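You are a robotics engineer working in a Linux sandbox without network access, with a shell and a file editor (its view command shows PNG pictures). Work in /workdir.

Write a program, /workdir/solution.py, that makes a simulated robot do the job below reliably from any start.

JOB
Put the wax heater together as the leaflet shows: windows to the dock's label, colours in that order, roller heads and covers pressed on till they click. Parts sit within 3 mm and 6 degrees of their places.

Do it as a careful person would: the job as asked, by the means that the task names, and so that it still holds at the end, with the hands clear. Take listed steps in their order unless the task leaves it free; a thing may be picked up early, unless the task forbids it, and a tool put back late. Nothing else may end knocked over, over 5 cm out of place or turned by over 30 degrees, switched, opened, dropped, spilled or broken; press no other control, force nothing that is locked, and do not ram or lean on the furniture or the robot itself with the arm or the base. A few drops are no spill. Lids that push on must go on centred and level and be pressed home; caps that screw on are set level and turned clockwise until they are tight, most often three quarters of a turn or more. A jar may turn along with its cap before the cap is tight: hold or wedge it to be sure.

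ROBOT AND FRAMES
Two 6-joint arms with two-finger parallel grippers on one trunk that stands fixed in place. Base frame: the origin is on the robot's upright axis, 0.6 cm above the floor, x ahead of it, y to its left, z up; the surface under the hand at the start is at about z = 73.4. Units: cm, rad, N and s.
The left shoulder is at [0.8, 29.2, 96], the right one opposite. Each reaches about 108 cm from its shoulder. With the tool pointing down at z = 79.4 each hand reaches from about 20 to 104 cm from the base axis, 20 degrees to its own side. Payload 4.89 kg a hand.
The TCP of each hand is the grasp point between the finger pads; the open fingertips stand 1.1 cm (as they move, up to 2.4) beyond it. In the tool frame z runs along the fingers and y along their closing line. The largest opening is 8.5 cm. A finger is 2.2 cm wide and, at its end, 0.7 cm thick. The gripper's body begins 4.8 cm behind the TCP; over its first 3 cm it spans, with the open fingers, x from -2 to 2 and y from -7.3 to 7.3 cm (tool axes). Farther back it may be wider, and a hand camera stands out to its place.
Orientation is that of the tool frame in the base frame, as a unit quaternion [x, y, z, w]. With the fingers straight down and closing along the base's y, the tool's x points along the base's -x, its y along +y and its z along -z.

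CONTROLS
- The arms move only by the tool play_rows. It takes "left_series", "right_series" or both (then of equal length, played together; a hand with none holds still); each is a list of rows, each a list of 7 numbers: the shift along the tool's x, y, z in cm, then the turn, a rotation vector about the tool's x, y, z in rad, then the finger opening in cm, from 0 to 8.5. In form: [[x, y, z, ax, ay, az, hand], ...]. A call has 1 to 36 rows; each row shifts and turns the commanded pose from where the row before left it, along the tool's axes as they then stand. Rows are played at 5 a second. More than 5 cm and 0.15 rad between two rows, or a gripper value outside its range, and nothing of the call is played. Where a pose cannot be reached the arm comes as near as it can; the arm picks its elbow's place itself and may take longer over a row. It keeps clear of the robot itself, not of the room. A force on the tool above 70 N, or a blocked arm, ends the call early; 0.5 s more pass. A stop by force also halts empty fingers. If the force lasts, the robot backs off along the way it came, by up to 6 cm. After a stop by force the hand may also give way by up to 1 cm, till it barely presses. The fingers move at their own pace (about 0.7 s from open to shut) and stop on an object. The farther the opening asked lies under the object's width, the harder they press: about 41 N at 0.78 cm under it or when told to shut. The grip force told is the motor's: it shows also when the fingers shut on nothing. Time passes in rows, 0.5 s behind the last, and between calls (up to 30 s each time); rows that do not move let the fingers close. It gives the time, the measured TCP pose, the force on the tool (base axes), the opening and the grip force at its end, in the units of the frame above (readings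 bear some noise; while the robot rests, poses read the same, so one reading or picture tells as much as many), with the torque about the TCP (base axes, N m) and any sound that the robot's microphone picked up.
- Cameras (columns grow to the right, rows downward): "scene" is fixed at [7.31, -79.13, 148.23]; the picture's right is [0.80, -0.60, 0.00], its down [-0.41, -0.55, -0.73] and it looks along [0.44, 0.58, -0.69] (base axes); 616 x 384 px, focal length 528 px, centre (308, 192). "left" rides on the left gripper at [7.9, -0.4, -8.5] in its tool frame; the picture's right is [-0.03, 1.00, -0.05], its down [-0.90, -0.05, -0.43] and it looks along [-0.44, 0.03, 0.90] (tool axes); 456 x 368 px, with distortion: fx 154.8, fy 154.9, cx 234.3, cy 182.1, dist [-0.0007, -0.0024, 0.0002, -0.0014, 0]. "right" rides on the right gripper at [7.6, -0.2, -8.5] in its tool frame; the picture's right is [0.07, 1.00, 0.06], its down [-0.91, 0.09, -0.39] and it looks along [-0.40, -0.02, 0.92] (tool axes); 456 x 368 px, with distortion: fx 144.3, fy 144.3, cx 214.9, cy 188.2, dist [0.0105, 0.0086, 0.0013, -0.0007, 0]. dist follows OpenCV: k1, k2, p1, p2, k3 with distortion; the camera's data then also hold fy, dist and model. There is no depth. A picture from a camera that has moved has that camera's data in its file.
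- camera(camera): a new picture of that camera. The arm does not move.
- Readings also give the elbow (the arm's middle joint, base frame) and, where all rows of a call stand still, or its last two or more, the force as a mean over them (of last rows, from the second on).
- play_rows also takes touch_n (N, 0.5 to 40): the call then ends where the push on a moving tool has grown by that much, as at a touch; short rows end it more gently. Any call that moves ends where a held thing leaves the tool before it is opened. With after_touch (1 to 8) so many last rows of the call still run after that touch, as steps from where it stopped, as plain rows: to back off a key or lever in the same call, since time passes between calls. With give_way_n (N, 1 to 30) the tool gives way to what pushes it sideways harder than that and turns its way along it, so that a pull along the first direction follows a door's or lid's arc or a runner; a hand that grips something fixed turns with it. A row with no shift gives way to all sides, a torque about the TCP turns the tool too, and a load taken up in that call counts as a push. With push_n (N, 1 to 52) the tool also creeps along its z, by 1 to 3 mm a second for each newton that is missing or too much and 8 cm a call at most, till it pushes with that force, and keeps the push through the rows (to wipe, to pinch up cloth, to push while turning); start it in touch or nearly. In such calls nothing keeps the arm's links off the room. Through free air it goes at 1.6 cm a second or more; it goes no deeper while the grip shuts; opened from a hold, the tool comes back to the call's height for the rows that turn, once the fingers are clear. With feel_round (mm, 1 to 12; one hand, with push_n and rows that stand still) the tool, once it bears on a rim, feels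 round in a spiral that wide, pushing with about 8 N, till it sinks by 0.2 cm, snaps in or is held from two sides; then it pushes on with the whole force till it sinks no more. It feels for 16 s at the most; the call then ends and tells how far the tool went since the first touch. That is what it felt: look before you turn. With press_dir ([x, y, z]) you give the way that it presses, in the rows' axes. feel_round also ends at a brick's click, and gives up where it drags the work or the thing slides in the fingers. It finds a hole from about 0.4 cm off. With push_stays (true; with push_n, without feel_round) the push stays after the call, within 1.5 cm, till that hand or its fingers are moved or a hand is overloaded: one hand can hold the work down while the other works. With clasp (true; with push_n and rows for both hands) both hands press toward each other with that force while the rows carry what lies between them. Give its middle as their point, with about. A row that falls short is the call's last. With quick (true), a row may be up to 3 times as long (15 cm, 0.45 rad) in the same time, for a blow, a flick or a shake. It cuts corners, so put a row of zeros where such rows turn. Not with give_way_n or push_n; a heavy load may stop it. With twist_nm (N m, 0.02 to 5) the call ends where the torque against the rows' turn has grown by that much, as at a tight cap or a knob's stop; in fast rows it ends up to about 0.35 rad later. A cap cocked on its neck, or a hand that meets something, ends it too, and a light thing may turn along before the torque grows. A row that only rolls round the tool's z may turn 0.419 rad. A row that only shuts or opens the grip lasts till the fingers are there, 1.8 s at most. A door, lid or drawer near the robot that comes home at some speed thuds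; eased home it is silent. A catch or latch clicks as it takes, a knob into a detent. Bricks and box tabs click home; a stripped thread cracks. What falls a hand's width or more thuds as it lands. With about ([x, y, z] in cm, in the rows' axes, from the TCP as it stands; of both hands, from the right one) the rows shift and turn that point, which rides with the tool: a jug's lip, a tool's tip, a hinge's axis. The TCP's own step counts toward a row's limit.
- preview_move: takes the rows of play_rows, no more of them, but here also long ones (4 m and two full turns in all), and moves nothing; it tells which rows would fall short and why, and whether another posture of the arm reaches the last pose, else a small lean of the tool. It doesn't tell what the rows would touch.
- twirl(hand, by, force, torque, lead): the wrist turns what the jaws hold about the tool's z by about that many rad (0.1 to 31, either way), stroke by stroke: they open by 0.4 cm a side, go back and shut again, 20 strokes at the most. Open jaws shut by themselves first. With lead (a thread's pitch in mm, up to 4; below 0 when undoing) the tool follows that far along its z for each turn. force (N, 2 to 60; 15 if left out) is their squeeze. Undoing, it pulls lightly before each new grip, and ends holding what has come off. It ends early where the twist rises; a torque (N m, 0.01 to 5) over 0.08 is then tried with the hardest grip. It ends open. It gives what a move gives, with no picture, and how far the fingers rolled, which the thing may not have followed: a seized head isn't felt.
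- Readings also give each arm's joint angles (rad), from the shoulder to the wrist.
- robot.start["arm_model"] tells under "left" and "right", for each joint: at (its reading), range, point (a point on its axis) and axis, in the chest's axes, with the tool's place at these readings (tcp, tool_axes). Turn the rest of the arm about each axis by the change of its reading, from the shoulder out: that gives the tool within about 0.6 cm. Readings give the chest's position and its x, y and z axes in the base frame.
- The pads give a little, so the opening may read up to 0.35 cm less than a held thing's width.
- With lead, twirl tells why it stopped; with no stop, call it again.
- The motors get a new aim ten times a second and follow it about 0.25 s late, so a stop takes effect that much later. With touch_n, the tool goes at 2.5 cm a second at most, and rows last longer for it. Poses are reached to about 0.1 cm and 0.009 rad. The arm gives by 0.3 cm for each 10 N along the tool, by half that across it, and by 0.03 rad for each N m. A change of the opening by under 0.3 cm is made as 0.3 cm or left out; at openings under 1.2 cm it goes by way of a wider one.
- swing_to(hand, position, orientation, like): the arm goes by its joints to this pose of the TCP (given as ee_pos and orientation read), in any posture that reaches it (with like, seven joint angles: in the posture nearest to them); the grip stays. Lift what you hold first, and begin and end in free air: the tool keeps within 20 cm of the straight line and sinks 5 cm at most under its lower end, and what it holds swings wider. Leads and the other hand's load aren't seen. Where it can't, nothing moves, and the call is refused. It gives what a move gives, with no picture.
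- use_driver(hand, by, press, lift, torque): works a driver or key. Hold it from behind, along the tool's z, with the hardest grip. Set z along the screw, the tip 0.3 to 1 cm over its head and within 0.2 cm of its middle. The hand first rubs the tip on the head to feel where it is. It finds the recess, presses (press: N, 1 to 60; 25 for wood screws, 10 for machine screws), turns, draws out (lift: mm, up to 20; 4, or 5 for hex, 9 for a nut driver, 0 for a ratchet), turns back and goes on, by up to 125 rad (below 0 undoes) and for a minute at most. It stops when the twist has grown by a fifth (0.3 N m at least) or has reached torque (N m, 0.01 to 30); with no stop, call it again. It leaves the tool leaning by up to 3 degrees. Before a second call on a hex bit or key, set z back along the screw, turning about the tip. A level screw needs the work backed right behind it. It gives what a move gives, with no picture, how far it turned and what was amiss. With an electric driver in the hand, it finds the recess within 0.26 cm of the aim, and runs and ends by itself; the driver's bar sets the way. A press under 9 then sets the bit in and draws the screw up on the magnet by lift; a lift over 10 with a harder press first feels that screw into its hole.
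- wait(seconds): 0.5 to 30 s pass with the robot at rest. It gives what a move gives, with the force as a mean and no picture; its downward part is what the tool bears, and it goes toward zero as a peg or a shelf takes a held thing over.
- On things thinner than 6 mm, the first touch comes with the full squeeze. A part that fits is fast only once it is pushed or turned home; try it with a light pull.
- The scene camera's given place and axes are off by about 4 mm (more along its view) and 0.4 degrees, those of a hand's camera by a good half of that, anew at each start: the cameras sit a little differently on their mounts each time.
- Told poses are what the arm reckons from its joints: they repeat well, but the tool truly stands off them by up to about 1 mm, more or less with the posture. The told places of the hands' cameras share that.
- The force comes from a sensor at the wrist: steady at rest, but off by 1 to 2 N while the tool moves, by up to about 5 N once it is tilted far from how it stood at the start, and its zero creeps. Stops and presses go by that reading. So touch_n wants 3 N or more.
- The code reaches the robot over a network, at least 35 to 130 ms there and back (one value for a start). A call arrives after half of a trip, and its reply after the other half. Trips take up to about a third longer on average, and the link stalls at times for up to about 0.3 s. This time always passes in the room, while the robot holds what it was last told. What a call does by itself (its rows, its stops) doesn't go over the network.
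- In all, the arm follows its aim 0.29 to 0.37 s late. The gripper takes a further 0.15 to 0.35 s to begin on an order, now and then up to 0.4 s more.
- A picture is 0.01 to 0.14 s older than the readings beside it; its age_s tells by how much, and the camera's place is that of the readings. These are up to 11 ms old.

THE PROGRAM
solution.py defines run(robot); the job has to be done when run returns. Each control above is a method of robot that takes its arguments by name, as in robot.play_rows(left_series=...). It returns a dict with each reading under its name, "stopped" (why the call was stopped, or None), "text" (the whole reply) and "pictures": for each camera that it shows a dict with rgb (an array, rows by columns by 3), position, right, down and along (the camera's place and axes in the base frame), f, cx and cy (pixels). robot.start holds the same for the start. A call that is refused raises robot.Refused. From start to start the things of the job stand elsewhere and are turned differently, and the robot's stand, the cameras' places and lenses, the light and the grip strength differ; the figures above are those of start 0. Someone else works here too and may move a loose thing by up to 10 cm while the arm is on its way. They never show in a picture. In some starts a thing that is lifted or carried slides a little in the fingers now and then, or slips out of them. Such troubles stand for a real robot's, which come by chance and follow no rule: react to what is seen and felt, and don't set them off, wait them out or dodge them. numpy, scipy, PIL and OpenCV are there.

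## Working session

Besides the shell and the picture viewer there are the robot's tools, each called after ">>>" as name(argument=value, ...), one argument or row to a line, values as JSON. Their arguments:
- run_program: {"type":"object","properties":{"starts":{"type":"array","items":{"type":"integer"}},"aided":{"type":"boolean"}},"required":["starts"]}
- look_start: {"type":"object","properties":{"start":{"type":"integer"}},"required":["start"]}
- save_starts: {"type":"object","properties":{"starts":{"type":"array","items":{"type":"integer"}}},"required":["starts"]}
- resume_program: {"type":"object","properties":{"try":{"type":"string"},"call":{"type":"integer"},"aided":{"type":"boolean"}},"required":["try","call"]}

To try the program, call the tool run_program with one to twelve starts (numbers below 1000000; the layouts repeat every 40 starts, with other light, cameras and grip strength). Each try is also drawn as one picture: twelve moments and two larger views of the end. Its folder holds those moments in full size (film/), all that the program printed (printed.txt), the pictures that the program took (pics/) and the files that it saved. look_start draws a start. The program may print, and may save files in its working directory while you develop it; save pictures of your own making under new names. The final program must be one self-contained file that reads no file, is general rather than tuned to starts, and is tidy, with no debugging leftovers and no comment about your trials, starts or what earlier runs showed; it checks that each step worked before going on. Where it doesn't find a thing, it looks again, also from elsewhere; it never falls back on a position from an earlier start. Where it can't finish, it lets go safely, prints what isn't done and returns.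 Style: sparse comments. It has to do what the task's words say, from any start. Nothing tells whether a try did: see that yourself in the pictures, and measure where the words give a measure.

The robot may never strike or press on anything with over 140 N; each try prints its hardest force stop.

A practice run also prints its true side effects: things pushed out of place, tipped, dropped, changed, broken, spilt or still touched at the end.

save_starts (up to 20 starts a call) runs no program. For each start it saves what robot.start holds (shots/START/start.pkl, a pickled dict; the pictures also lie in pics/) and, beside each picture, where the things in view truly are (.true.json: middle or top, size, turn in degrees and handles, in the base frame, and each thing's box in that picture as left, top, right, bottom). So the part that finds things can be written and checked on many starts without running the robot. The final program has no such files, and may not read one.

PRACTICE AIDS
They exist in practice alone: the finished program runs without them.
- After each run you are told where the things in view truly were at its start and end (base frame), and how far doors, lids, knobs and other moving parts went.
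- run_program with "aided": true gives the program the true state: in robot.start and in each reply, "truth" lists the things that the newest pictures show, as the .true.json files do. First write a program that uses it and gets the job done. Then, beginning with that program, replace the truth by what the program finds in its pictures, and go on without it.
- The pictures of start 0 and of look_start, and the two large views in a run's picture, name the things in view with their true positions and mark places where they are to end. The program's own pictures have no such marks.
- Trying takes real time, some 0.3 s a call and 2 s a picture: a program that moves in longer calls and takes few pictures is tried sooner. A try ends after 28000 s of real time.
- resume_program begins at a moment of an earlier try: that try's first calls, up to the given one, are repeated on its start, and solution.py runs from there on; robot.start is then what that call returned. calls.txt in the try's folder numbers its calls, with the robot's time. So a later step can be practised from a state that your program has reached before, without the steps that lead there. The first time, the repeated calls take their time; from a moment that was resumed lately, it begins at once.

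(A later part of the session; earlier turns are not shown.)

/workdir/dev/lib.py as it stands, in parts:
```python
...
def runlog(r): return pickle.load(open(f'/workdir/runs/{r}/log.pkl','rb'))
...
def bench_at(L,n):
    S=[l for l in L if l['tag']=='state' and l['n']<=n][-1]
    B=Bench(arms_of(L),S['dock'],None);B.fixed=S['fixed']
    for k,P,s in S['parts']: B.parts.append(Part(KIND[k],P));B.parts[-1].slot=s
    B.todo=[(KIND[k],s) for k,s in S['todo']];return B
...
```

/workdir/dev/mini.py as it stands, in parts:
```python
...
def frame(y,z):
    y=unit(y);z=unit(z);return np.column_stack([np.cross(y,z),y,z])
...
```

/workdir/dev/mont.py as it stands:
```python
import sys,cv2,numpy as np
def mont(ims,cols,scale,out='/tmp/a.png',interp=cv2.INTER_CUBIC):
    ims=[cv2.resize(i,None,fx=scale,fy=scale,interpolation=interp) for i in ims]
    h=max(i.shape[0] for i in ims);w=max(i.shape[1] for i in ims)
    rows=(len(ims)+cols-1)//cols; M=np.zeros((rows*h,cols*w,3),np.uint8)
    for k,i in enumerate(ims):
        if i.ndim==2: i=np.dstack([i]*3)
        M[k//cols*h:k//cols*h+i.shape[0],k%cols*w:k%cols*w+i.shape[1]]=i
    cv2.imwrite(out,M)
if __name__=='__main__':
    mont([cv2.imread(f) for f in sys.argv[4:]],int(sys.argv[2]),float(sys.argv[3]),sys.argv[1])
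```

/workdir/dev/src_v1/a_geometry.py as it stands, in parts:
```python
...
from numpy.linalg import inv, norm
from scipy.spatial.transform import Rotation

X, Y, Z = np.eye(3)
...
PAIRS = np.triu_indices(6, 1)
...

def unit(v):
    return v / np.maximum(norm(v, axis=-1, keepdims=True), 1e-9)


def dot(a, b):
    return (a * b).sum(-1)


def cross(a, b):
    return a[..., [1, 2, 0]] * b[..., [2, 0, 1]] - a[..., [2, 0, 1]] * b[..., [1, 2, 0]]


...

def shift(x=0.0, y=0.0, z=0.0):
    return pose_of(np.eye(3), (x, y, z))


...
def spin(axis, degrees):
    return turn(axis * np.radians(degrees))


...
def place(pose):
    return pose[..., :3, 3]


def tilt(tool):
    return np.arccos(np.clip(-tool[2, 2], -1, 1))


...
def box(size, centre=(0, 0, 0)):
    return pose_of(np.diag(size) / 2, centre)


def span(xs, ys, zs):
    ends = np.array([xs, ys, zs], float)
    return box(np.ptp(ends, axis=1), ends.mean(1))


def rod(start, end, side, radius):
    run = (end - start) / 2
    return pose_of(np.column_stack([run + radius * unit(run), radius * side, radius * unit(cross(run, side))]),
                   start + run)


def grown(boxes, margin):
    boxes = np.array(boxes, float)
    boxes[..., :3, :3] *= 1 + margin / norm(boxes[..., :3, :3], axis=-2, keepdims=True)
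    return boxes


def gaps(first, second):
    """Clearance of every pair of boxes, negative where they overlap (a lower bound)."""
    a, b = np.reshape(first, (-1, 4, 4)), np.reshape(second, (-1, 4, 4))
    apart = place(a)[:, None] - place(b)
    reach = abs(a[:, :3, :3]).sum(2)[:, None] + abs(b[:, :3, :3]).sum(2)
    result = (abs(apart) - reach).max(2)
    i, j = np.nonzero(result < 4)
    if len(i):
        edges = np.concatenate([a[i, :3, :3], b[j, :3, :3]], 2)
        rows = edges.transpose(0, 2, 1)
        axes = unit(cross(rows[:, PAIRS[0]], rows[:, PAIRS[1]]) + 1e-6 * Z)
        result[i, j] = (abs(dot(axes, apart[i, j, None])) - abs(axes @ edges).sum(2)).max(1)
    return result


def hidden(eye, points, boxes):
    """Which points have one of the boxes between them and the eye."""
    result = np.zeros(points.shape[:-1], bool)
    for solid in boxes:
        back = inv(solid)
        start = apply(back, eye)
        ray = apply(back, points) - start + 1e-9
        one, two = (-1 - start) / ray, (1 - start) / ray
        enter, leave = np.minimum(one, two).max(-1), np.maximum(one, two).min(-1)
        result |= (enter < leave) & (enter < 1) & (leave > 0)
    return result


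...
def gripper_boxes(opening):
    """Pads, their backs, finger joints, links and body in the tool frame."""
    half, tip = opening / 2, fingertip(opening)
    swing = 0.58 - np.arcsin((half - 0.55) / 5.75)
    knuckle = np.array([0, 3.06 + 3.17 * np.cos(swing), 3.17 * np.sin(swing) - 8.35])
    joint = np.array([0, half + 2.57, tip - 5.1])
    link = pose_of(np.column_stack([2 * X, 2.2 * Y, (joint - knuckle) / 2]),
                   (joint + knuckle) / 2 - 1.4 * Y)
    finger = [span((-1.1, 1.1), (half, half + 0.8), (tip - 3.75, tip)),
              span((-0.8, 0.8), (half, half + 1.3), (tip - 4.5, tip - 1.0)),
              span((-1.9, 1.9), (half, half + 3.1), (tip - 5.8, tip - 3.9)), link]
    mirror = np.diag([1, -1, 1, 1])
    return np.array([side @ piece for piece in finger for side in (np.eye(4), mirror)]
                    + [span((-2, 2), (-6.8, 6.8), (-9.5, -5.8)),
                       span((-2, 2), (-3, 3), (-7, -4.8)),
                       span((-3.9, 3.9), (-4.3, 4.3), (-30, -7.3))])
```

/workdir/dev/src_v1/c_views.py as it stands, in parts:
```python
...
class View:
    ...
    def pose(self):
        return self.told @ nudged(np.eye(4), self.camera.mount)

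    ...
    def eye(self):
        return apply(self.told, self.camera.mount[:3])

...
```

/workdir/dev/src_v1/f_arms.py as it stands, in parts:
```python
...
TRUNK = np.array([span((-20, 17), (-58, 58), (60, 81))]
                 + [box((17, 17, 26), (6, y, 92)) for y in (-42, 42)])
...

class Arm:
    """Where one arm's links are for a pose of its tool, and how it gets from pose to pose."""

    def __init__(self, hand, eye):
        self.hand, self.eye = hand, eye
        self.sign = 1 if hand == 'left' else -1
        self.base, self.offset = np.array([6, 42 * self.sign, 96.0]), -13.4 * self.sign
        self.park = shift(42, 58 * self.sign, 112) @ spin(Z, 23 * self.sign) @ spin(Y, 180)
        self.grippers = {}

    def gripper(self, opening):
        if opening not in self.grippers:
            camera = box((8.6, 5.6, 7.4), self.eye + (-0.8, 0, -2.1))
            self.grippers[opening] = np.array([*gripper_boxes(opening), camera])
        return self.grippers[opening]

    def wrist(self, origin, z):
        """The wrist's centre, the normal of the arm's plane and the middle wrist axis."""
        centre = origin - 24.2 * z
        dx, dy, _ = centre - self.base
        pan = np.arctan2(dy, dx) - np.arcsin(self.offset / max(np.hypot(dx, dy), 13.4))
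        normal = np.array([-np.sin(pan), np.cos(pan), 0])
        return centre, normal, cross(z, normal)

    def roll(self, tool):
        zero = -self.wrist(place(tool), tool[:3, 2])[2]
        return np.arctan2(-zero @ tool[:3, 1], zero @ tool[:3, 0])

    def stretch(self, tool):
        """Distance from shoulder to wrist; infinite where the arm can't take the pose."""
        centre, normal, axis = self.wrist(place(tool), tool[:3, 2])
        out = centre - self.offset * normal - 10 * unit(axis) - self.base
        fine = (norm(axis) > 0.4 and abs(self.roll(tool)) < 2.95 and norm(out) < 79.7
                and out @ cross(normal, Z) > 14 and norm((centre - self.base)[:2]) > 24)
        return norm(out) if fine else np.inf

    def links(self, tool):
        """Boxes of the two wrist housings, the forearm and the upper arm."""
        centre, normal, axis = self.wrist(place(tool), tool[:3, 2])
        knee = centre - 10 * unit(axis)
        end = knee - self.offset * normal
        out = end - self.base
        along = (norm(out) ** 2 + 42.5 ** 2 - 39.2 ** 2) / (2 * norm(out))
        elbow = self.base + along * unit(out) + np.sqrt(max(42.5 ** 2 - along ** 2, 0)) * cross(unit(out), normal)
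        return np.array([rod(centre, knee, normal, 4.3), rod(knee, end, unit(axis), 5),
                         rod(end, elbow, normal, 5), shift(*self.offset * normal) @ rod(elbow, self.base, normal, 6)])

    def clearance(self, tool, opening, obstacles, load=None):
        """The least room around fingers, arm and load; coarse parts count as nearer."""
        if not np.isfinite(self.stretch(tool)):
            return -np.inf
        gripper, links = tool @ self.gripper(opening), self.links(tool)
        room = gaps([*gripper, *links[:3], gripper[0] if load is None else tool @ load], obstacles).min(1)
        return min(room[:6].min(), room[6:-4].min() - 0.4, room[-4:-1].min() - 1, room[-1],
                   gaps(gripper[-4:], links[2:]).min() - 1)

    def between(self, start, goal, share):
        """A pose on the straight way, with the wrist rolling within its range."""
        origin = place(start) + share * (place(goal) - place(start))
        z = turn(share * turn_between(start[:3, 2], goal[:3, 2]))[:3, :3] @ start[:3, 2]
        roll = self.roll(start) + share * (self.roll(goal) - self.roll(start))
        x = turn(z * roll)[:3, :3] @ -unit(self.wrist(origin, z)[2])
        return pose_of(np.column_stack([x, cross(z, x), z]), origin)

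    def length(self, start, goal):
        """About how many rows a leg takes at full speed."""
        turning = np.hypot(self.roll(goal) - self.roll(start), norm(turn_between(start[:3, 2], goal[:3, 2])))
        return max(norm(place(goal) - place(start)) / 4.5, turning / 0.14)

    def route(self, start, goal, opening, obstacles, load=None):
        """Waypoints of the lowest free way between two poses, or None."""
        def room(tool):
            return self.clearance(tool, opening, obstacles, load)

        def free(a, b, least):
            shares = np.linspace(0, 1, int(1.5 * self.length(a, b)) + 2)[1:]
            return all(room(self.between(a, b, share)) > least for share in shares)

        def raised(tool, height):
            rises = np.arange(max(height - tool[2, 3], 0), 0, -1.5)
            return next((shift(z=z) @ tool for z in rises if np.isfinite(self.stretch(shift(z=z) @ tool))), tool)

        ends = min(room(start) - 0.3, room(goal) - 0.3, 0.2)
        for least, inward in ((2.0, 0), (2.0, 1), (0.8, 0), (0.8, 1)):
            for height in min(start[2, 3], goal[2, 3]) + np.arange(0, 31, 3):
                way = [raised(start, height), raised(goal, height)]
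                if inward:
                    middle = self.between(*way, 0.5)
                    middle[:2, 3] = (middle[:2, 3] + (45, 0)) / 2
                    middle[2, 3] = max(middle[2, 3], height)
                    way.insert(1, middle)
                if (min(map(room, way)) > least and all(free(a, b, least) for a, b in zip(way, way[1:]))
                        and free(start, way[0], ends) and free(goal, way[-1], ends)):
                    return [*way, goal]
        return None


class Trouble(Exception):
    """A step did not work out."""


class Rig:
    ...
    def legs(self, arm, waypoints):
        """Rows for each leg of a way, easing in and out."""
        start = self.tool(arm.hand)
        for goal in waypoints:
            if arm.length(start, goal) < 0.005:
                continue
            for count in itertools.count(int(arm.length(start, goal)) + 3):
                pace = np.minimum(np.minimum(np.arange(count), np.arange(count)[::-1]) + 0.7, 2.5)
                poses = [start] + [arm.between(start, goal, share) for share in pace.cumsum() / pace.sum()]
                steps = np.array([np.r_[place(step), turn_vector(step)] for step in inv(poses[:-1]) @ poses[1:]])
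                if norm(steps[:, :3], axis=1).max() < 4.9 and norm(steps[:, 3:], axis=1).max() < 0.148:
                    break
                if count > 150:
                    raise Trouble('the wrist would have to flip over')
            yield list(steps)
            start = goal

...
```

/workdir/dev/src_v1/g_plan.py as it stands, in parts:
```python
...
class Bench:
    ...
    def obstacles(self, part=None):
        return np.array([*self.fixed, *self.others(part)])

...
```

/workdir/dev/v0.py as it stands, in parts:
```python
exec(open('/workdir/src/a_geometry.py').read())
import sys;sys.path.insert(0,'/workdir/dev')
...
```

```bash
cd /workdir && cat runs/013_start0/notes.txt | cut -c1-170 | head -130; cp -r src /workdir/dev/src_v1
```

```text
48 dock 
48 survey heater [(0.79), (0.77), (0.75)]
48 survey yellow cartridge [(0.58)]
48 survey pink cartridge [(0.61)]
48 survey green cartridge [(0.38)]
48 survey roller head [(0.7), (0.69), (0.66)]
48 survey cover [(0.57), (0.5), (0.49)]
48 state 12
56 inspect heater 4 0.81 0.21 | true-est [0.05 0.04 0.01] yaw -0.5 tilt 0/0
60 hover heater 0.72 left y 0 0 5.7 | true-est [0.05 0.04 0.01] yaw -0.5 tilt 0/0
63 gripped heater 3.4 | true-est [0.04 0.03 0.01] yaw 0.5 tilt 0/0
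65 carried heater 3.4 | true-est [0.02 0.02 0.07] yaw 0.2 tilt 1/0
65   over [0.07 0.04 3.59] [-0.2, 0.1, -0.3] False 
66   mouth [ 0.03 -0.01  1.77] [-1.7, -0.1, -0.1] False 
67   lower [ 0.01  0.01 -0.03] [-0.4, 0.2, 1.6] False 
68   press [ 0.06  0.06 -0.04] [-1.2, 2.2, 10.7] False 
72 released heater | true-est [ 0.06 -0.05 -0.04] yaw -0.3 tilt 0/0
72 state 11
81 inspect heater 4 0.83 0.21 | true-est [0.02 0.   0.01] yaw -0.1 tilt 0/0
83 hover heater 0.78 left y 0 0 5.7 | true-est [0.02 0.   0.01] yaw -0.1 tilt 0/0
86 gripped heater 3.4 | true-est [0.   0.05 0.01] yaw -0.2 tilt 0/0
88 carried heater 3.4 | true-est [0.   0.09 0.06] yaw 0.1 tilt 0/0
88   over [ 0.03 -0.04  3.5 ] [-0.2, 0.2, -0.6] False 
89   mouth [-0.04  0.01  1.7 ] [0.1, -0.3, -0.2] False 
90   lower [ 0.03  0.   -0.03] [0.4, 1.3, 1.5] False 
91   press [ 0.05  0.01 -0.04] [0.3, -0.6, 12.2] False 
95 released heater | true-est [-0.04 -0.04 -0.04] yaw -0.3 tilt 0/0
95 state 10
104 inspect heater 4 0.83 0.18 | true-est [0.05 0.08 0.01] yaw -0.2 tilt 0/0
106 hover heater 0.7 left y 0 0 5.7 | true-est [0.05 0.08 0.01] yaw -0.2 tilt 0/0
109 gripped heater 3.4 | true-est [ 0.04 -0.03  0.01] yaw -0.1 tilt 0/0
112 carried heater 3.4 | true-est [-0.03  0.02  0.03] yaw 0.1 tilt 0/0
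112   over [ 0.07 -0.11  3.63] [-0.7, -0.1, 0.1] False 
113   mouth [-0.    0.01  1.8 ] [-0.9, -0.1, 0.1] False 
114   lower [ 0.   -0.02 -0.06] [-0.3, -0.2, 0.8] False 
115   press [ 0.05  0.03 -0.06] [-0.6, -0.9, 9.5] False 
119 released heater | true-est [ 0.06 -0.05 -0.04] yaw -0.3 tilt 0/0
119 state 9
130 inspect pink cartridge 4 0.55 0.72 | true-est [0.08 0.   0.01] yaw -0.2 tilt 0/0
132 hover pink cartridge 0.6 right y 0 0 4.0 | true-est [0.08 0.   0.01] yaw -0.2 tilt 0/0
135 gripped pink cartridge 2.32 | true-est [0.06 0.   0.01] yaw -0.5 tilt 0/0
137 carried pink cartridge 2.32 | true-est [ 0.05 -0.03  0.01] yaw -0.1 tilt 0/0
137   over [0.01 0.01 9.35] [0.2, -0.2, 0.3] False 
138   mouth [-0.03  0.11  7.66] [0.0, 0.1, 3.3] False 
139   lower [-0.05  0.14  0.14] [-0.6, -0.5, 9.2] False 
140   press [-0.07  0.14 -0.07] [-1.8, -0.8, 24.2] False 
144 released pink cartridge | true-est [ 0.16  0.05 -0.04] yaw -0.3 tilt 0/0
144 state 8
151 inspect yellow cartridge 3 0.5 0.72 | true-est [0.05 0.08 0.01] yaw 1.0 tilt 0/0
154 hover yellow cartridge 0.42 right x 0 0 4.0 | true-est [0.05 0.08 0.01] yaw 1.0 tilt 0/0
157 gripped yellow cartridge 4.72 | true-est [ 0.05 -0.02  0.01] yaw 1.1 tilt 0/0
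160 carried yellow cartridge 4.72 | true-est [ 0.09 -0.01  0.05] yaw 0.6 tilt 0/0
160   over [-0.07 -0.03  9.41] [0.4, -0.6, -0.1] False 
161   mouth [ 0.01 -0.05  7.68] [-0.1, -0.4, 2.4] False 
162   lower [-0.    0.07  0.76] [-1.4, -1.0, 20.3] False 
163   press [-0.03  0.05  0.38] [0.0, -2.0, 19.2] False 
164   press [-0.08  0.12 -0.08] [-2.0, -1.4, 38.7] False 
168 released yellow cartridge | true-est [ 0.16  0.06 -0.04] yaw 0.7 tilt 0/0
168 state 7
176 inspect green cartridge 4 0.43 0.74 | true-est [0.05 0.1  0.01] yaw 0.8 tilt 0/0
180 hover green cartridge 0.47 left y 0 0 4.0 | true-est [0.05 0.1  0.01] yaw 0.8 tilt 0/0
183 gripped green cartridge 2.32 | true-est [0.02 0.1  0.01] yaw -0.1 tilt 0/0
185 carried green cartridge 2.32 | true-est [0.08 0.08 0.07] yaw -0.3 tilt 0/0
185   over [-0.07 -0.02  9.39] [0.4, 0.3, -0.6] False 
186   mouth [ 0.09 -0.03  7.64] [-0.2, 1.4, 0.2] False 
187   lower [0.17 0.07 0.46] [-0.7, 1.4, 12.7] False 
188   press [ 0.15  0.08 -0.09] [-1.7, 1.6, 22.6] False 
192 released green cartridge | true-est [ 0.16 -0.05 -0.04] yaw -0.3 tilt 0/0
192 state 6
200 inspect roller head 4 0.61 0.76 | true-est [ 0.   -0.03  0.06] yaw -0.2 tilt 90/90
204 hover roller head 0.48 right x 38 52 2.6 | true-est [ 0.   -0.03  0.06] yaw -0.2 tilt 90/90
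207 gripped roller head 4.67 | true-est [ 0.   -0.03  0.06] yaw -0.4 tilt 90/90
209 carried roller head 4.67 | true-est [ 0.07 -0.03  0.02] yaw -0.2 tilt 1/0
209   over [ 0.02 -0.21  2.15] [0.4, 0.3, 1.3] False 
210   mouth [ 0.02 -0.01  0.73] [-0.4, 0.4, 1.3] False stopped in row 12
211   feel [ 0.02 -0.04  0.59] [1.0, 1.2, 9.6] False 
212   press [ 0.01 -0.04  0.41] [2.1, 0.5, 27.4] False 
213   press [ 0.02  0.01 -0.04] [1.2, 0.2, 43.4] True 
217 released roller head | true-est [0.06 0.05 0.06] yaw -0.3 tilt 1/0
217 state 5
227 inspect roller head 4 0.64 1.11 | true-est [ 0.02 -0.02  0.06] yaw 0.1 tilt 90/90
231 hover roller head 0.62 right x 45 45 2.6 | true-est [ 0.02 -0.02  0.06] yaw 0.1 tilt 90/90
234 gripped roller head 4.67 | true-est [-0.04 -0.01  0.06] yaw 0.1 tilt 90/90
236 carried roller head 4.67 | true-est [-0.   -0.01  0.1 ] yaw 0.2 tilt 0/0
236   over [ 0.03 -0.04  2.07] [-0.7, -0.5, -2.2] False 
237   mouth [-0.   -0.02  0.65] [-0.2, 0.1, -1.3] False stopped in row 13
238   feel [-0.01 -0.11  0.41] [0.3, -0.2, 4.6] False 
239   press [ 0.   -0.09 -0.03] [0.2, -0.9, 27.1] True 
243 released roller head | true-est [0.06 0.06 0.06] yaw 0.7 tilt 1/0
243 state 4
251 inspect roller head 4 0.58 1.03 | true-est [0.06 0.05 0.06] yaw -0.5 tilt 90/90
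253 hover roller head 0.62 right x 15 75 3.1 | true-est [0.06 0.05 0.06] yaw -0.5 tilt 90/90
256 gripped roller head 4.67 | true-est [ 0.09 -0.01  0.06] yaw -0.4 tilt 90/90
258 carried roller head 4.67 | true-est [0.05 0.05 0.06] yaw -0.3 tilt 0/0
258   over [0.01 0.11 2.01] [-1.9, -0.5, -3.9] False 
259   mouth [0.   0.04 0.64] [-1.2, -0.4, -4.2] False stopped in row 12
260   feel [-0.06  0.04  0.27] [-1.7, -1.4, 3.4] False 
261   press [-0.04 -0.08 -0.02] [-1.8, -3.6, 29.2] True 
265 released roller head | true-est [0.06 0.05 0.06] yaw 0.7 tilt 1/0
265 state 3
271 inspect cover 3 0.45 0.0 | true-est [ 0.04  0.05 -0.  ] yaw -89.4 tilt 72/89
271 AIDED 1
274 hover cover 0.36 left x 34 38 5.5 | true-est [ 0.04  0.05 -0.  ] yaw 0.8 tilt 72/72
277 gripped cover 5.59 | true-est [-0.   -0.05 -0.  ] yaw -0.1 tilt 72/72
279 carried cover 5.59 | true-est [ 0.02  0.   -0.06] yaw 0.8 tilt 0/0
279   over [-0.06 -0.15  6.33] [1.0, 1.6, 1.7] False 
280   mouth [-0.   -0.02  4.5 ] [1.0, 1.0, 1.7] False 
281   lower [-0.03  0.01  0.14] [1.1, 1.8, 9.7] False 
282   press [ 0.   -0.05  0.  ] [0.4, 3.7, 26.3] True 
286 released cover | true-est [ 0.06 -0.05 -0.04] yaw 0.7 tilt 0/0
286 state 2
295 inspect cover 4 0.49 0.21 | true-est [-0.02  0.01  0.01] yaw 0.1 tilt 90/90
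299 hover cover 0.49 right x 45 45 4.6 | true-est [-0.02  0.01  0.01] yaw 0.1 tilt 90/90
302 gripped cover 5.59 | true-est [-0.02  0.01  0.01] yaw -0.1 tilt 90/90
304 carried cover 5.59 | true-est [ 0.02 -0.03 -0.06] yaw -0.0 tilt 0/0
304   over [0.02 0.04 6.32] [-1.1, -0.7, -1.7] False 
305   mouth [0.05 0.04 4.46] [-0.7, -0.9, -1.6] False 
306   lower [0.08 0.01 0.14] [-0.8, -0.9, 2.8] False 
307   press [0.03 0.01 0.01] [-1.0, -2.4, 25.2] True 
311 released cover | true-est [ 0.06 -0.04 -0.04] yaw -0.3 tilt 0/0
311 state 1
319 inspect cover 4 0.62 0.37 | true-est [0.01 0.02 0.01] yaw 0.7 tilt 90/90
321 hover cover 0.55 right x 23 68 5.4 | true-est [0.01 0.02 0.01] yaw 0.7 tilt 90/90
324 gripped cover 5.59 | true-est [0.03 0.05 0.01] yaw -0.1 tilt 90/90
326 carried cover 5.59 | true-est [-0.04  0.05 -0.03] yaw 0.4 tilt 0/0
326   over [-0.1   0.11  6.2 ] [-1.6, -0.3, -4.1] False 
327   mouth [ 0.06 -0.03  4.4 ] [-1.2, -0.5, -4.4] False 
328   lower [ 0.01 -0.02  0.09] [-1.6, -0.5, 3.5] False 
329   press [ 0.02 -0.03 -0.05] [0.3, -0.5, 23.4] True 
333 released cover | true-est [ 0.06  0.05 -0.04] yaw -0.3 tilt 0/0
```

View /workdir/runs/013_start0/film.png

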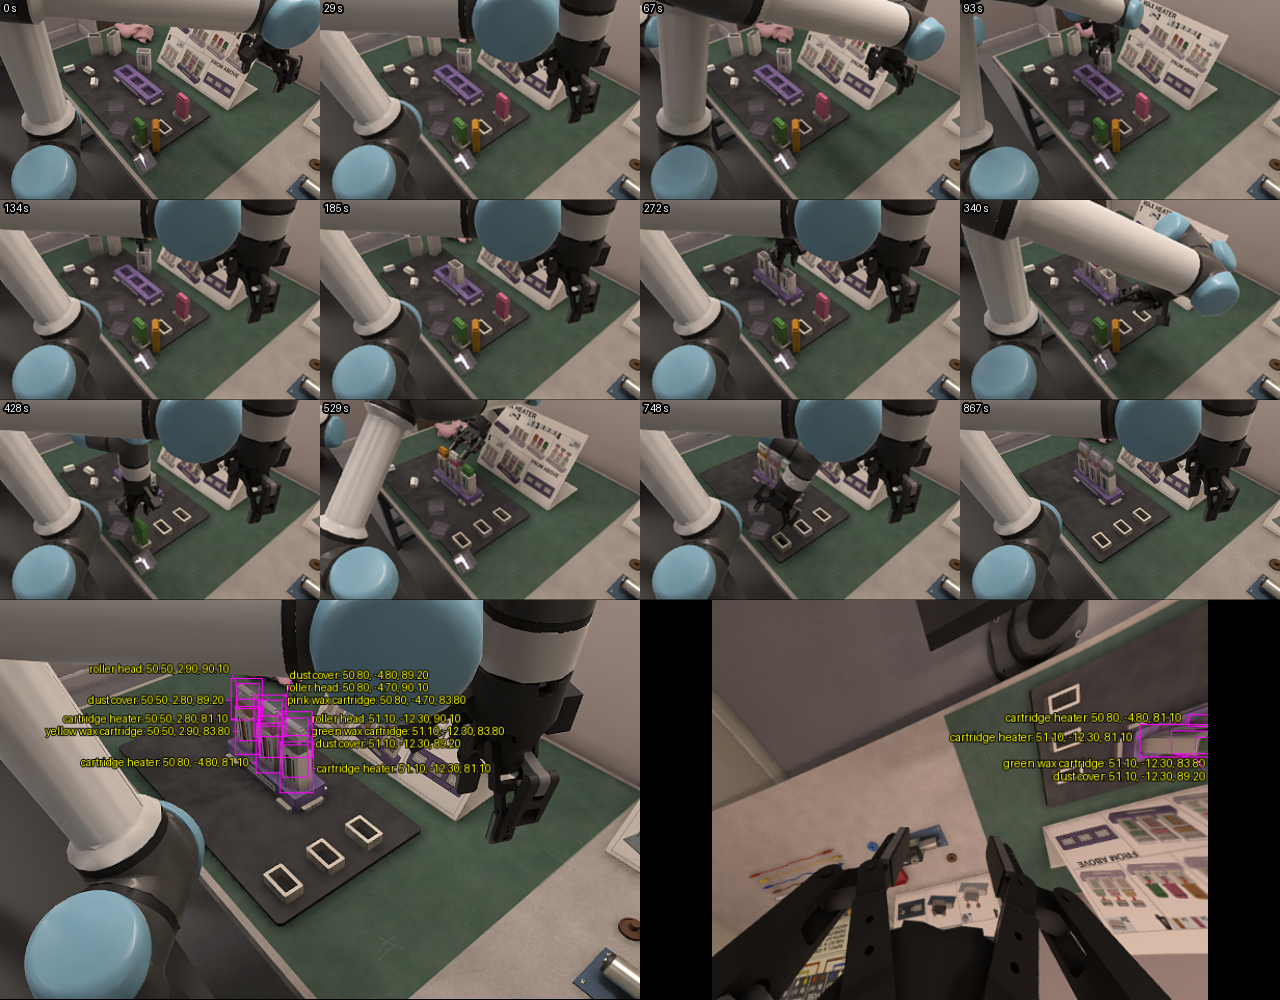

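```bash
cd /workdir && python3 - <<'E'
import re
p='src/a_geometry.py';s=open(p).read()
s=s.replace("from scipy.spatial.transform import Rotation\n","from scipy.sparse.csgraph import dijkstra\nfrom scipy.spatial.transform import Rotation\n")
s=s.replace('''def shift(x=0.0''','''def frames(x, y, z, origin):
    """Poses or boxes from arrays of their columns."""
    result = np.zeros(origin.shape[:-1] + (4, 4))
    for k, column in enumerate((x, y, z, origin)):
        result[..., :3, k] = column
    result[..., 3, 3] = 1
    return result


def slid(pose, way, distances):
    """The pose at each of these distances along a way."""
    return frames(*pose[:3, :3].T, place(pose) + np.outer(distances, way))


def shift(x=0.0''',1)
s=s.replace("np.clip(-tool[2, 2], -1, 1)","np.clip(-tool[..., 2, 2], -1, 1)")
a=s.index("def rod(");b=s.index("def grown(")
s=s[:a]+'''def rod(start, end, side, radius):
    run = (end - start) / 2
    return frames(run + radius * unit(run), radius * side, radius * unit(cross(run, side)), start + run)


'''+s[b:]
a=s.index("def gaps(");b=s.index("def hidden(")
s=s[:a]+'''def gaps(first, second):
    """Clearance of every pair of boxes, negative where they overlap (a lower bound)."""
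    a, b = np.array(first, ndmin=3)[..., :, None, :3, :], np.array(second, ndmin=3)[..., None, :, :3, :]
    apart = a[..., 3] - b[..., 3]
    beyond = abs(apart) - abs(a[..., :3]).sum(-1) - abs(b[..., :3]).sum(-1)
    result = np.maximum(np.maximum(beyond[..., 0], beyond[..., 1]), beyond[..., 2])
    near = np.nonzero(result < 3.5)
    edges = np.concatenate([solid[near] for solid in np.broadcast_arrays(a[..., :3], b[..., :3])], 2)
    rows = edges.transpose(0, 2, 1)
    axes = unit(cross(rows[:, PAIRS[0]], rows[:, PAIRS[1]]) + 1e-6 * Z)
    result[near] = (abs(dot(axes, apart[near][:, None])) - abs(axes @ edges).sum(2)).max(1)
    return result


'''+s[b:]
s=s.replace('''                       span((-3.9, 3.9), (-4.3, 4.3), (-30, -7.3))])''','''                       span((-3.9, 3.9), (-4.3, 4.3), (-30, -7.3))]
                    + [span((-x, x), (-y, y), (-16, -8.3)) for x, y in ((5.3, 2.6), (2.6, 5.3), (4.2, 4.2))])''')
s=s.replace("Pads, their backs, finger joints, links and body in the tool frame.","Pads, their backs, finger joints, links, body and collar in the tool frame.")
s=s.replace('''def unit(v):
    return v / np.maximum(norm(v, axis=-1, keepdims=True), 1e-9)


def dot(a, b):
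    return (a * b).sum(-1)
''','''def dot(a, b):
    return np.einsum('...i,...i', a, b)


def unit(v):
    return v / np.sqrt(dot(v, v) + 1e-18)[..., None]
''')
open(p,'w').write(s)

p='src/f_arms.py';s=open(p).read()
a=s.index("class Arm:");b=s.index("class Trouble(")
s=s[:a]+'''class Arm:
    """Where one arm's links are for a pose, or an array of poses, of its tool."""

    def __init__(self, hand, eye):
        self.hand, self.eye = hand, eye
        self.sign = 1 if hand == 'left' else -1
        self.base, self.offset = np.array([6, 42 * self.sign, 96.0]), -13.4 * self.sign
        self.park = shift(42, 58 * self.sign, 112) @ spin(Z, 23 * self.sign) @ spin(Y, 180)
        self.grippers = {}

    def gripper(self, opening):
        if opening not in self.grippers:
            camera = box((8.6, 5.6, 7.4), self.eye + (-0.8, 0, -2.1))
            self.grippers[opening] = np.array([*gripper_boxes(opening), camera])
        return self.grippers[opening]

    def wrist(self, origin, z):
        """The wrist's centre, the normal of the arm's plane and the middle wrist axis."""
        centre = origin - 24.2 * z
        dx, dy, _ = (centre - self.base).T
        pan = np.arctan2(dy, dx) - np.arcsin(self.offset / np.maximum(np.hypot(dx, dy), 13.4))
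        normal = np.array([-np.sin(pan), np.cos(pan), 0 * pan]).T
        return centre, normal, cross(z, normal)

    def stance(self, tool):
        """Place, lean and wrist roll: six numbers that the arm can change evenly."""
        x, y, z = (tool[..., :3, k] for k in range(3))
        zero = -self.wrist(place(tool), z)[2]
        roll = np.arctan2(-dot(zero, y), dot(zero, x))
        return np.concatenate([place(tool), z[..., :2] / np.sinc(tilt(tool) / np.pi)[..., None], roll[..., None]], -1)

    def tool(self, stance):
        origin, lean, roll = np.split(stance, [3, 5], -1)
        angle = norm(lean, axis=-1, keepdims=True)
        z = np.concatenate([lean * np.sinc(angle / np.pi), -np.cos(angle)], -1)
        zero = -unit(self.wrist(origin, z)[2])
        x = zero * np.cos(roll) + cross(z, zero) * np.sin(roll)
        return frames(x, cross(z, x), z, origin)

    def links(self, tool):
        """Boxes of the wrist housings, forearm and upper arm, and the distance from shoulder to wrist.

        That distance is infinite where the arm can't take the pose.
        """
        centre, normal, axis = self.wrist(place(tool), tool[..., :3, 2])
        bend, axis = norm(axis, axis=-1), unit(axis)
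        knee, aside = centre - 10 * axis, self.offset * normal
        out = knee - aside - self.base
        stretch = norm(out, axis=-1)
        along = (stretch ** 2 + 42.5 ** 2 - 39.2 ** 2)[..., None] / (2 * stretch[..., None])
        elbow = self.base + along * unit(out) + np.sqrt(abs(42.5 ** 2 - along ** 2)) * cross(unit(out), normal)
        boxes = rod(np.array([centre, knee, knee - aside, elbow + aside]),
                    np.array([knee, knee - aside, elbow, self.base + aside]), np.array([normal, axis, normal, normal]),
                    np.reshape([4.3, 5, 5, 6], (4,) + (1,) * centre.ndim))
        fine = ((bend > 0.4) & (dot(axis, tool[..., :3, 0]) < 0.98) & (stretch < 79.7)
                & (dot(out, cross(normal, Z)) > 14) & (norm((centre - self.base)[..., :2], axis=-1) > 24))
        return np.moveaxis(boxes, 0, -3), np.where(fine, stretch, np.inf)

    def stretch(self, tool):
        return self.links(tool)[1]

    def clearance(self, tool, opening, obstacles, load=None):
        """The least room around fingers, arm and load; coarse parts count as nearer."""
        links, stretch = self.links(tool)
        own = self.gripper(opening)
        hand = tool[..., None, :, :] @ [own[0] if load is None else load, *own]
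        moving = np.concatenate([hand, links[..., :3, :, :]], -3)
        margins = np.repeat([0, 0.4, 1], [7, len(own) - 6, 3])
        room = (gaps(moving, obstacles).min(-1) - margins).min(-1)
        itself = np.minimum(gaps(hand[..., -7:, :, :], links[..., 2:, :, :]).min((-1, -2)),
                            gaps(moving, TRUNK).min((-1, -2)))
        return np.where(np.isfinite(stretch) & (itself > 1), room, -np.inf)

    def length(self, start, goal):
        return duration(self.stance(goal) - self.stance(start))


def duration(change):
    """About how many rows a change of stance takes at full speed."""
    return np.maximum(norm(change[..., :3], axis=-1) / 4.5, norm(change[..., 3:], axis=-1) / 0.14)


def stopovers(first, last, count=260):
    """Stances strewn around and above the straight way between two stances."""
    rng = np.random.default_rng(0)
    stances = first + rng.choice([0, 0.25, 0.5, 0.75, 1], (count, 2)).repeat(3, 1) * (last - first)
    stances[:, :2] += rng.normal(size=(count, 2)) * rng.choice([0, 5, 10, 16], (count, 1))
    stances[:, 2] = min(first[2], last[2]) + 2 + rng.random(count) ** 1.7 * (abs(last[2] - first[2]) + 22)
    stances[::4, 3:5] *= 0.4
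    return stances


def route(arm, start, goal, opening, obstacles, shunned, load=None, risk=lambda points: 0 * points[..., 0]):
    """Waypoints of a cheap free way that leaves and arrives vertically, or None.

    Only those two ends may pass through `shunned` boxes. `risk` prices each row by the load's place.
    """
    def column(tool):
        tools = slid(tool, Z, np.arange(0, 31, 1.25))
        room = arm.clearance(tools, opening, obstacles, load)
        free = np.logical_and.accumulate(room[1:] > min(room[0] - 0.3, 0.2))
        return arm.stance(tools[:1 + free.sum()])

    def room_at(stances):
        return arm.clearance(arm.tool(stances), opening, np.array([*obstacles, *shunned]), load)

    def tightness(room):
        return np.where(room > 0.8, 15 * np.maximum(2 - room, 0), np.inf)

    rising, sinking = column(start), column(goal)
    first, last, ends = 0, len(rising), len(rising) + len(sinking)
    nodes = np.vstack([rising, sinking, stopovers(rising[0], sinking[0])])
    tight = tightness(room_at(nodes))
    usable = np.isfinite(tight) | (np.arange(len(nodes)) < ends)
    nodes, tight = nodes[usable], tight[usable]
    spots = place(arm.tool(nodes) @ (np.eye(4) if load is None else load))
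    price = 1 + np.mean([risk(share * spots + (1 - share) * spots[:, None]) for share in (0.15, 0.5, 0.85)], 0)
    plain = (duration(nodes - nodes[:, None]) + 2) * price
    cost = plain + np.maximum(tight, tight[:, None])
    checked = np.zeros(cost.shape, bool)
    checked[first, :last] = checked[last:ends, last] = True
    cost[checked] = plain[checked]
    for _ in range(250):
        total, before = dijkstra(cost, indices=first, return_predecessors=True)
        if np.isinf(total[last]):
            break
        path = [last]
        while path[0] != first:
            path.insert(0, before[path[0]])
        open_legs = [leg for leg in zip(path, path[1:]) if not checked[leg]]
        if not open_legs:
            return list(arm.tool(nodes[path[1:]]))
        for a, b in open_legs:
            toll = tightness(room_at(np.linspace(nodes[a], nodes[b], int(2 * duration(nodes[b] - nodes[a])) + 3)).min())
            cost[a, b], checked[a, b] = plain[a, b] + toll, True
            if toll > max(tight[a], tight[b]) + 1:
                cost[a] += 0.02 * total[last] * ~checked[a]
                cost[:, b] += 0.02 * total[last] * ~checked[:, b]
    return None


'''+s[b:]
s=s.replace('''            for count in itertools.count(int(arm.length(start, goal)) + 3):
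                pace = np.minimum(np.minimum(np.arange(count), np.arange(count)[::-1]) + 0.7, 2.5)
                poses = [start] + [arm.between(start, goal, share) for share in pace.cumsum() / pace.sum()]
''','''            first, last = arm.stance(start), arm.stance(goal)
            for count in itertools.count(int(duration(last - first)) + 3):
                pace = np.minimum(np.minimum(np.arange(count), np.arange(count)[::-1]) + 0.7, 2.5)
                poses = arm.tool(first + np.outer(np.r_[0, pace].cumsum() / pace.sum(), last - first))
''')
open(p,'w').write(s)
E
cat > /tmp/t.py <<'E'
import sys;sys.path.insert(0,'dev')
from lib import *
L=runlog('013_start6');B=bench_at(L,400);a=B.arms[0]
T=shift(55,10,95)@spin(Z,40)@spin(Y,150)
print(abs(a.tool(a.stance(T))-T).max(),a.stance(T),a.stretch(T))
O=B.obstacles();print(len(O))
for n in (0,1,5,20,300):
    Ts=slid(T,Z,np.linspace(0,10,n)) if n else T;t=time.time()
    for _ in range(20): r=a.clearance(Ts,5,O)
    print(n,(time.time()-t)/20*1e3,np.min(r))
E
OPENBLAS_NUM_THREADS=1 python3 /tmp/t.py; grep -n "left the tool\|TROUBLE" runs/011_start15/notes.txt runs/013_start{3,6,8}/notes.txt | cut -c1-220
```

```text
1.1102230246251565e-16 [55.   10.   95.    0.4   0.34 -1.2 ] 48.30153213233223
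36
0 0.30945539474487305 3.5105977665341888
1 0.30077695846557617 3.5105977665341888
5 0.4002571105957031 3.5105977665341888
20 0.7412910461425781 2.8049826458697353
300 10.03037691116333 2.519905997028623
runs/011_start15/notes.txt:48:159 TROUBLE stopped in row 11 (right hand): the held thing left the tool; the commanded pose is now the measured one
runs/011_start15/notes.txt:70:234 TROUBLE no part for this step is in sight
runs/011_start15/notes.txt:83:284 TROUBLE no part for this step is in sight
runs/011_start15/notes.txt:91:319 TROUBLE the pink cartridge is no longer where it was
runs/011_start15/notes.txt:99:355 TROUBLE the pink cartridge is no longer where it was
runs/011_start15/notes.txt:107:390 TROUBLE the pink cartridge is no longer where it was
runs/011_start15/notes.txt:115:425 TROUBLE the pink cartridge is no longer where it was
runs/011_start15/notes.txt:173:595 TROUBLE the cover is no longer where it was
runs/011_start15/notes.txt:183:633 TROUBLE stopped in row 4 (left hand): the force on the tool passed its limit at 71 N (the readings are from after the stop); the commanded pose is now the measured one
runs/013_start3/notes.txt:33:109 TROUBLE stopped in row 12 (left hand): the held thing left the tool; the commanded pose is now the measured one
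runs/013_start3/notes.txt:42:136 TROUBLE the heater is no longer where it was
runs/013_start3/notes.txt:56:186 TROUBLE no part for this step is in sight
runs/013_start3/notes.txt:64:213 TROUBLE the heater is no longer where it was
runs/013_start6/notes.txt:17:78 TROUBLE the part is no longer where it was
runs/013_start6/notes.txt:201:580 TROUBLE the tool met something
runs/013_start6/notes.txt:210:618 TROUBLE the tool met something
runs/013_start6/notes.txt:219:658 TROUBLE the tool met something
runs/013_start8/notes.txt:145:427 TROUBLE the part is no longer where it was
runs/013_start8/notes.txt:324:953 TROUBLE stopped in row 7 (left hand): the held thing left the tool; the commanded pose is now the measured one
```

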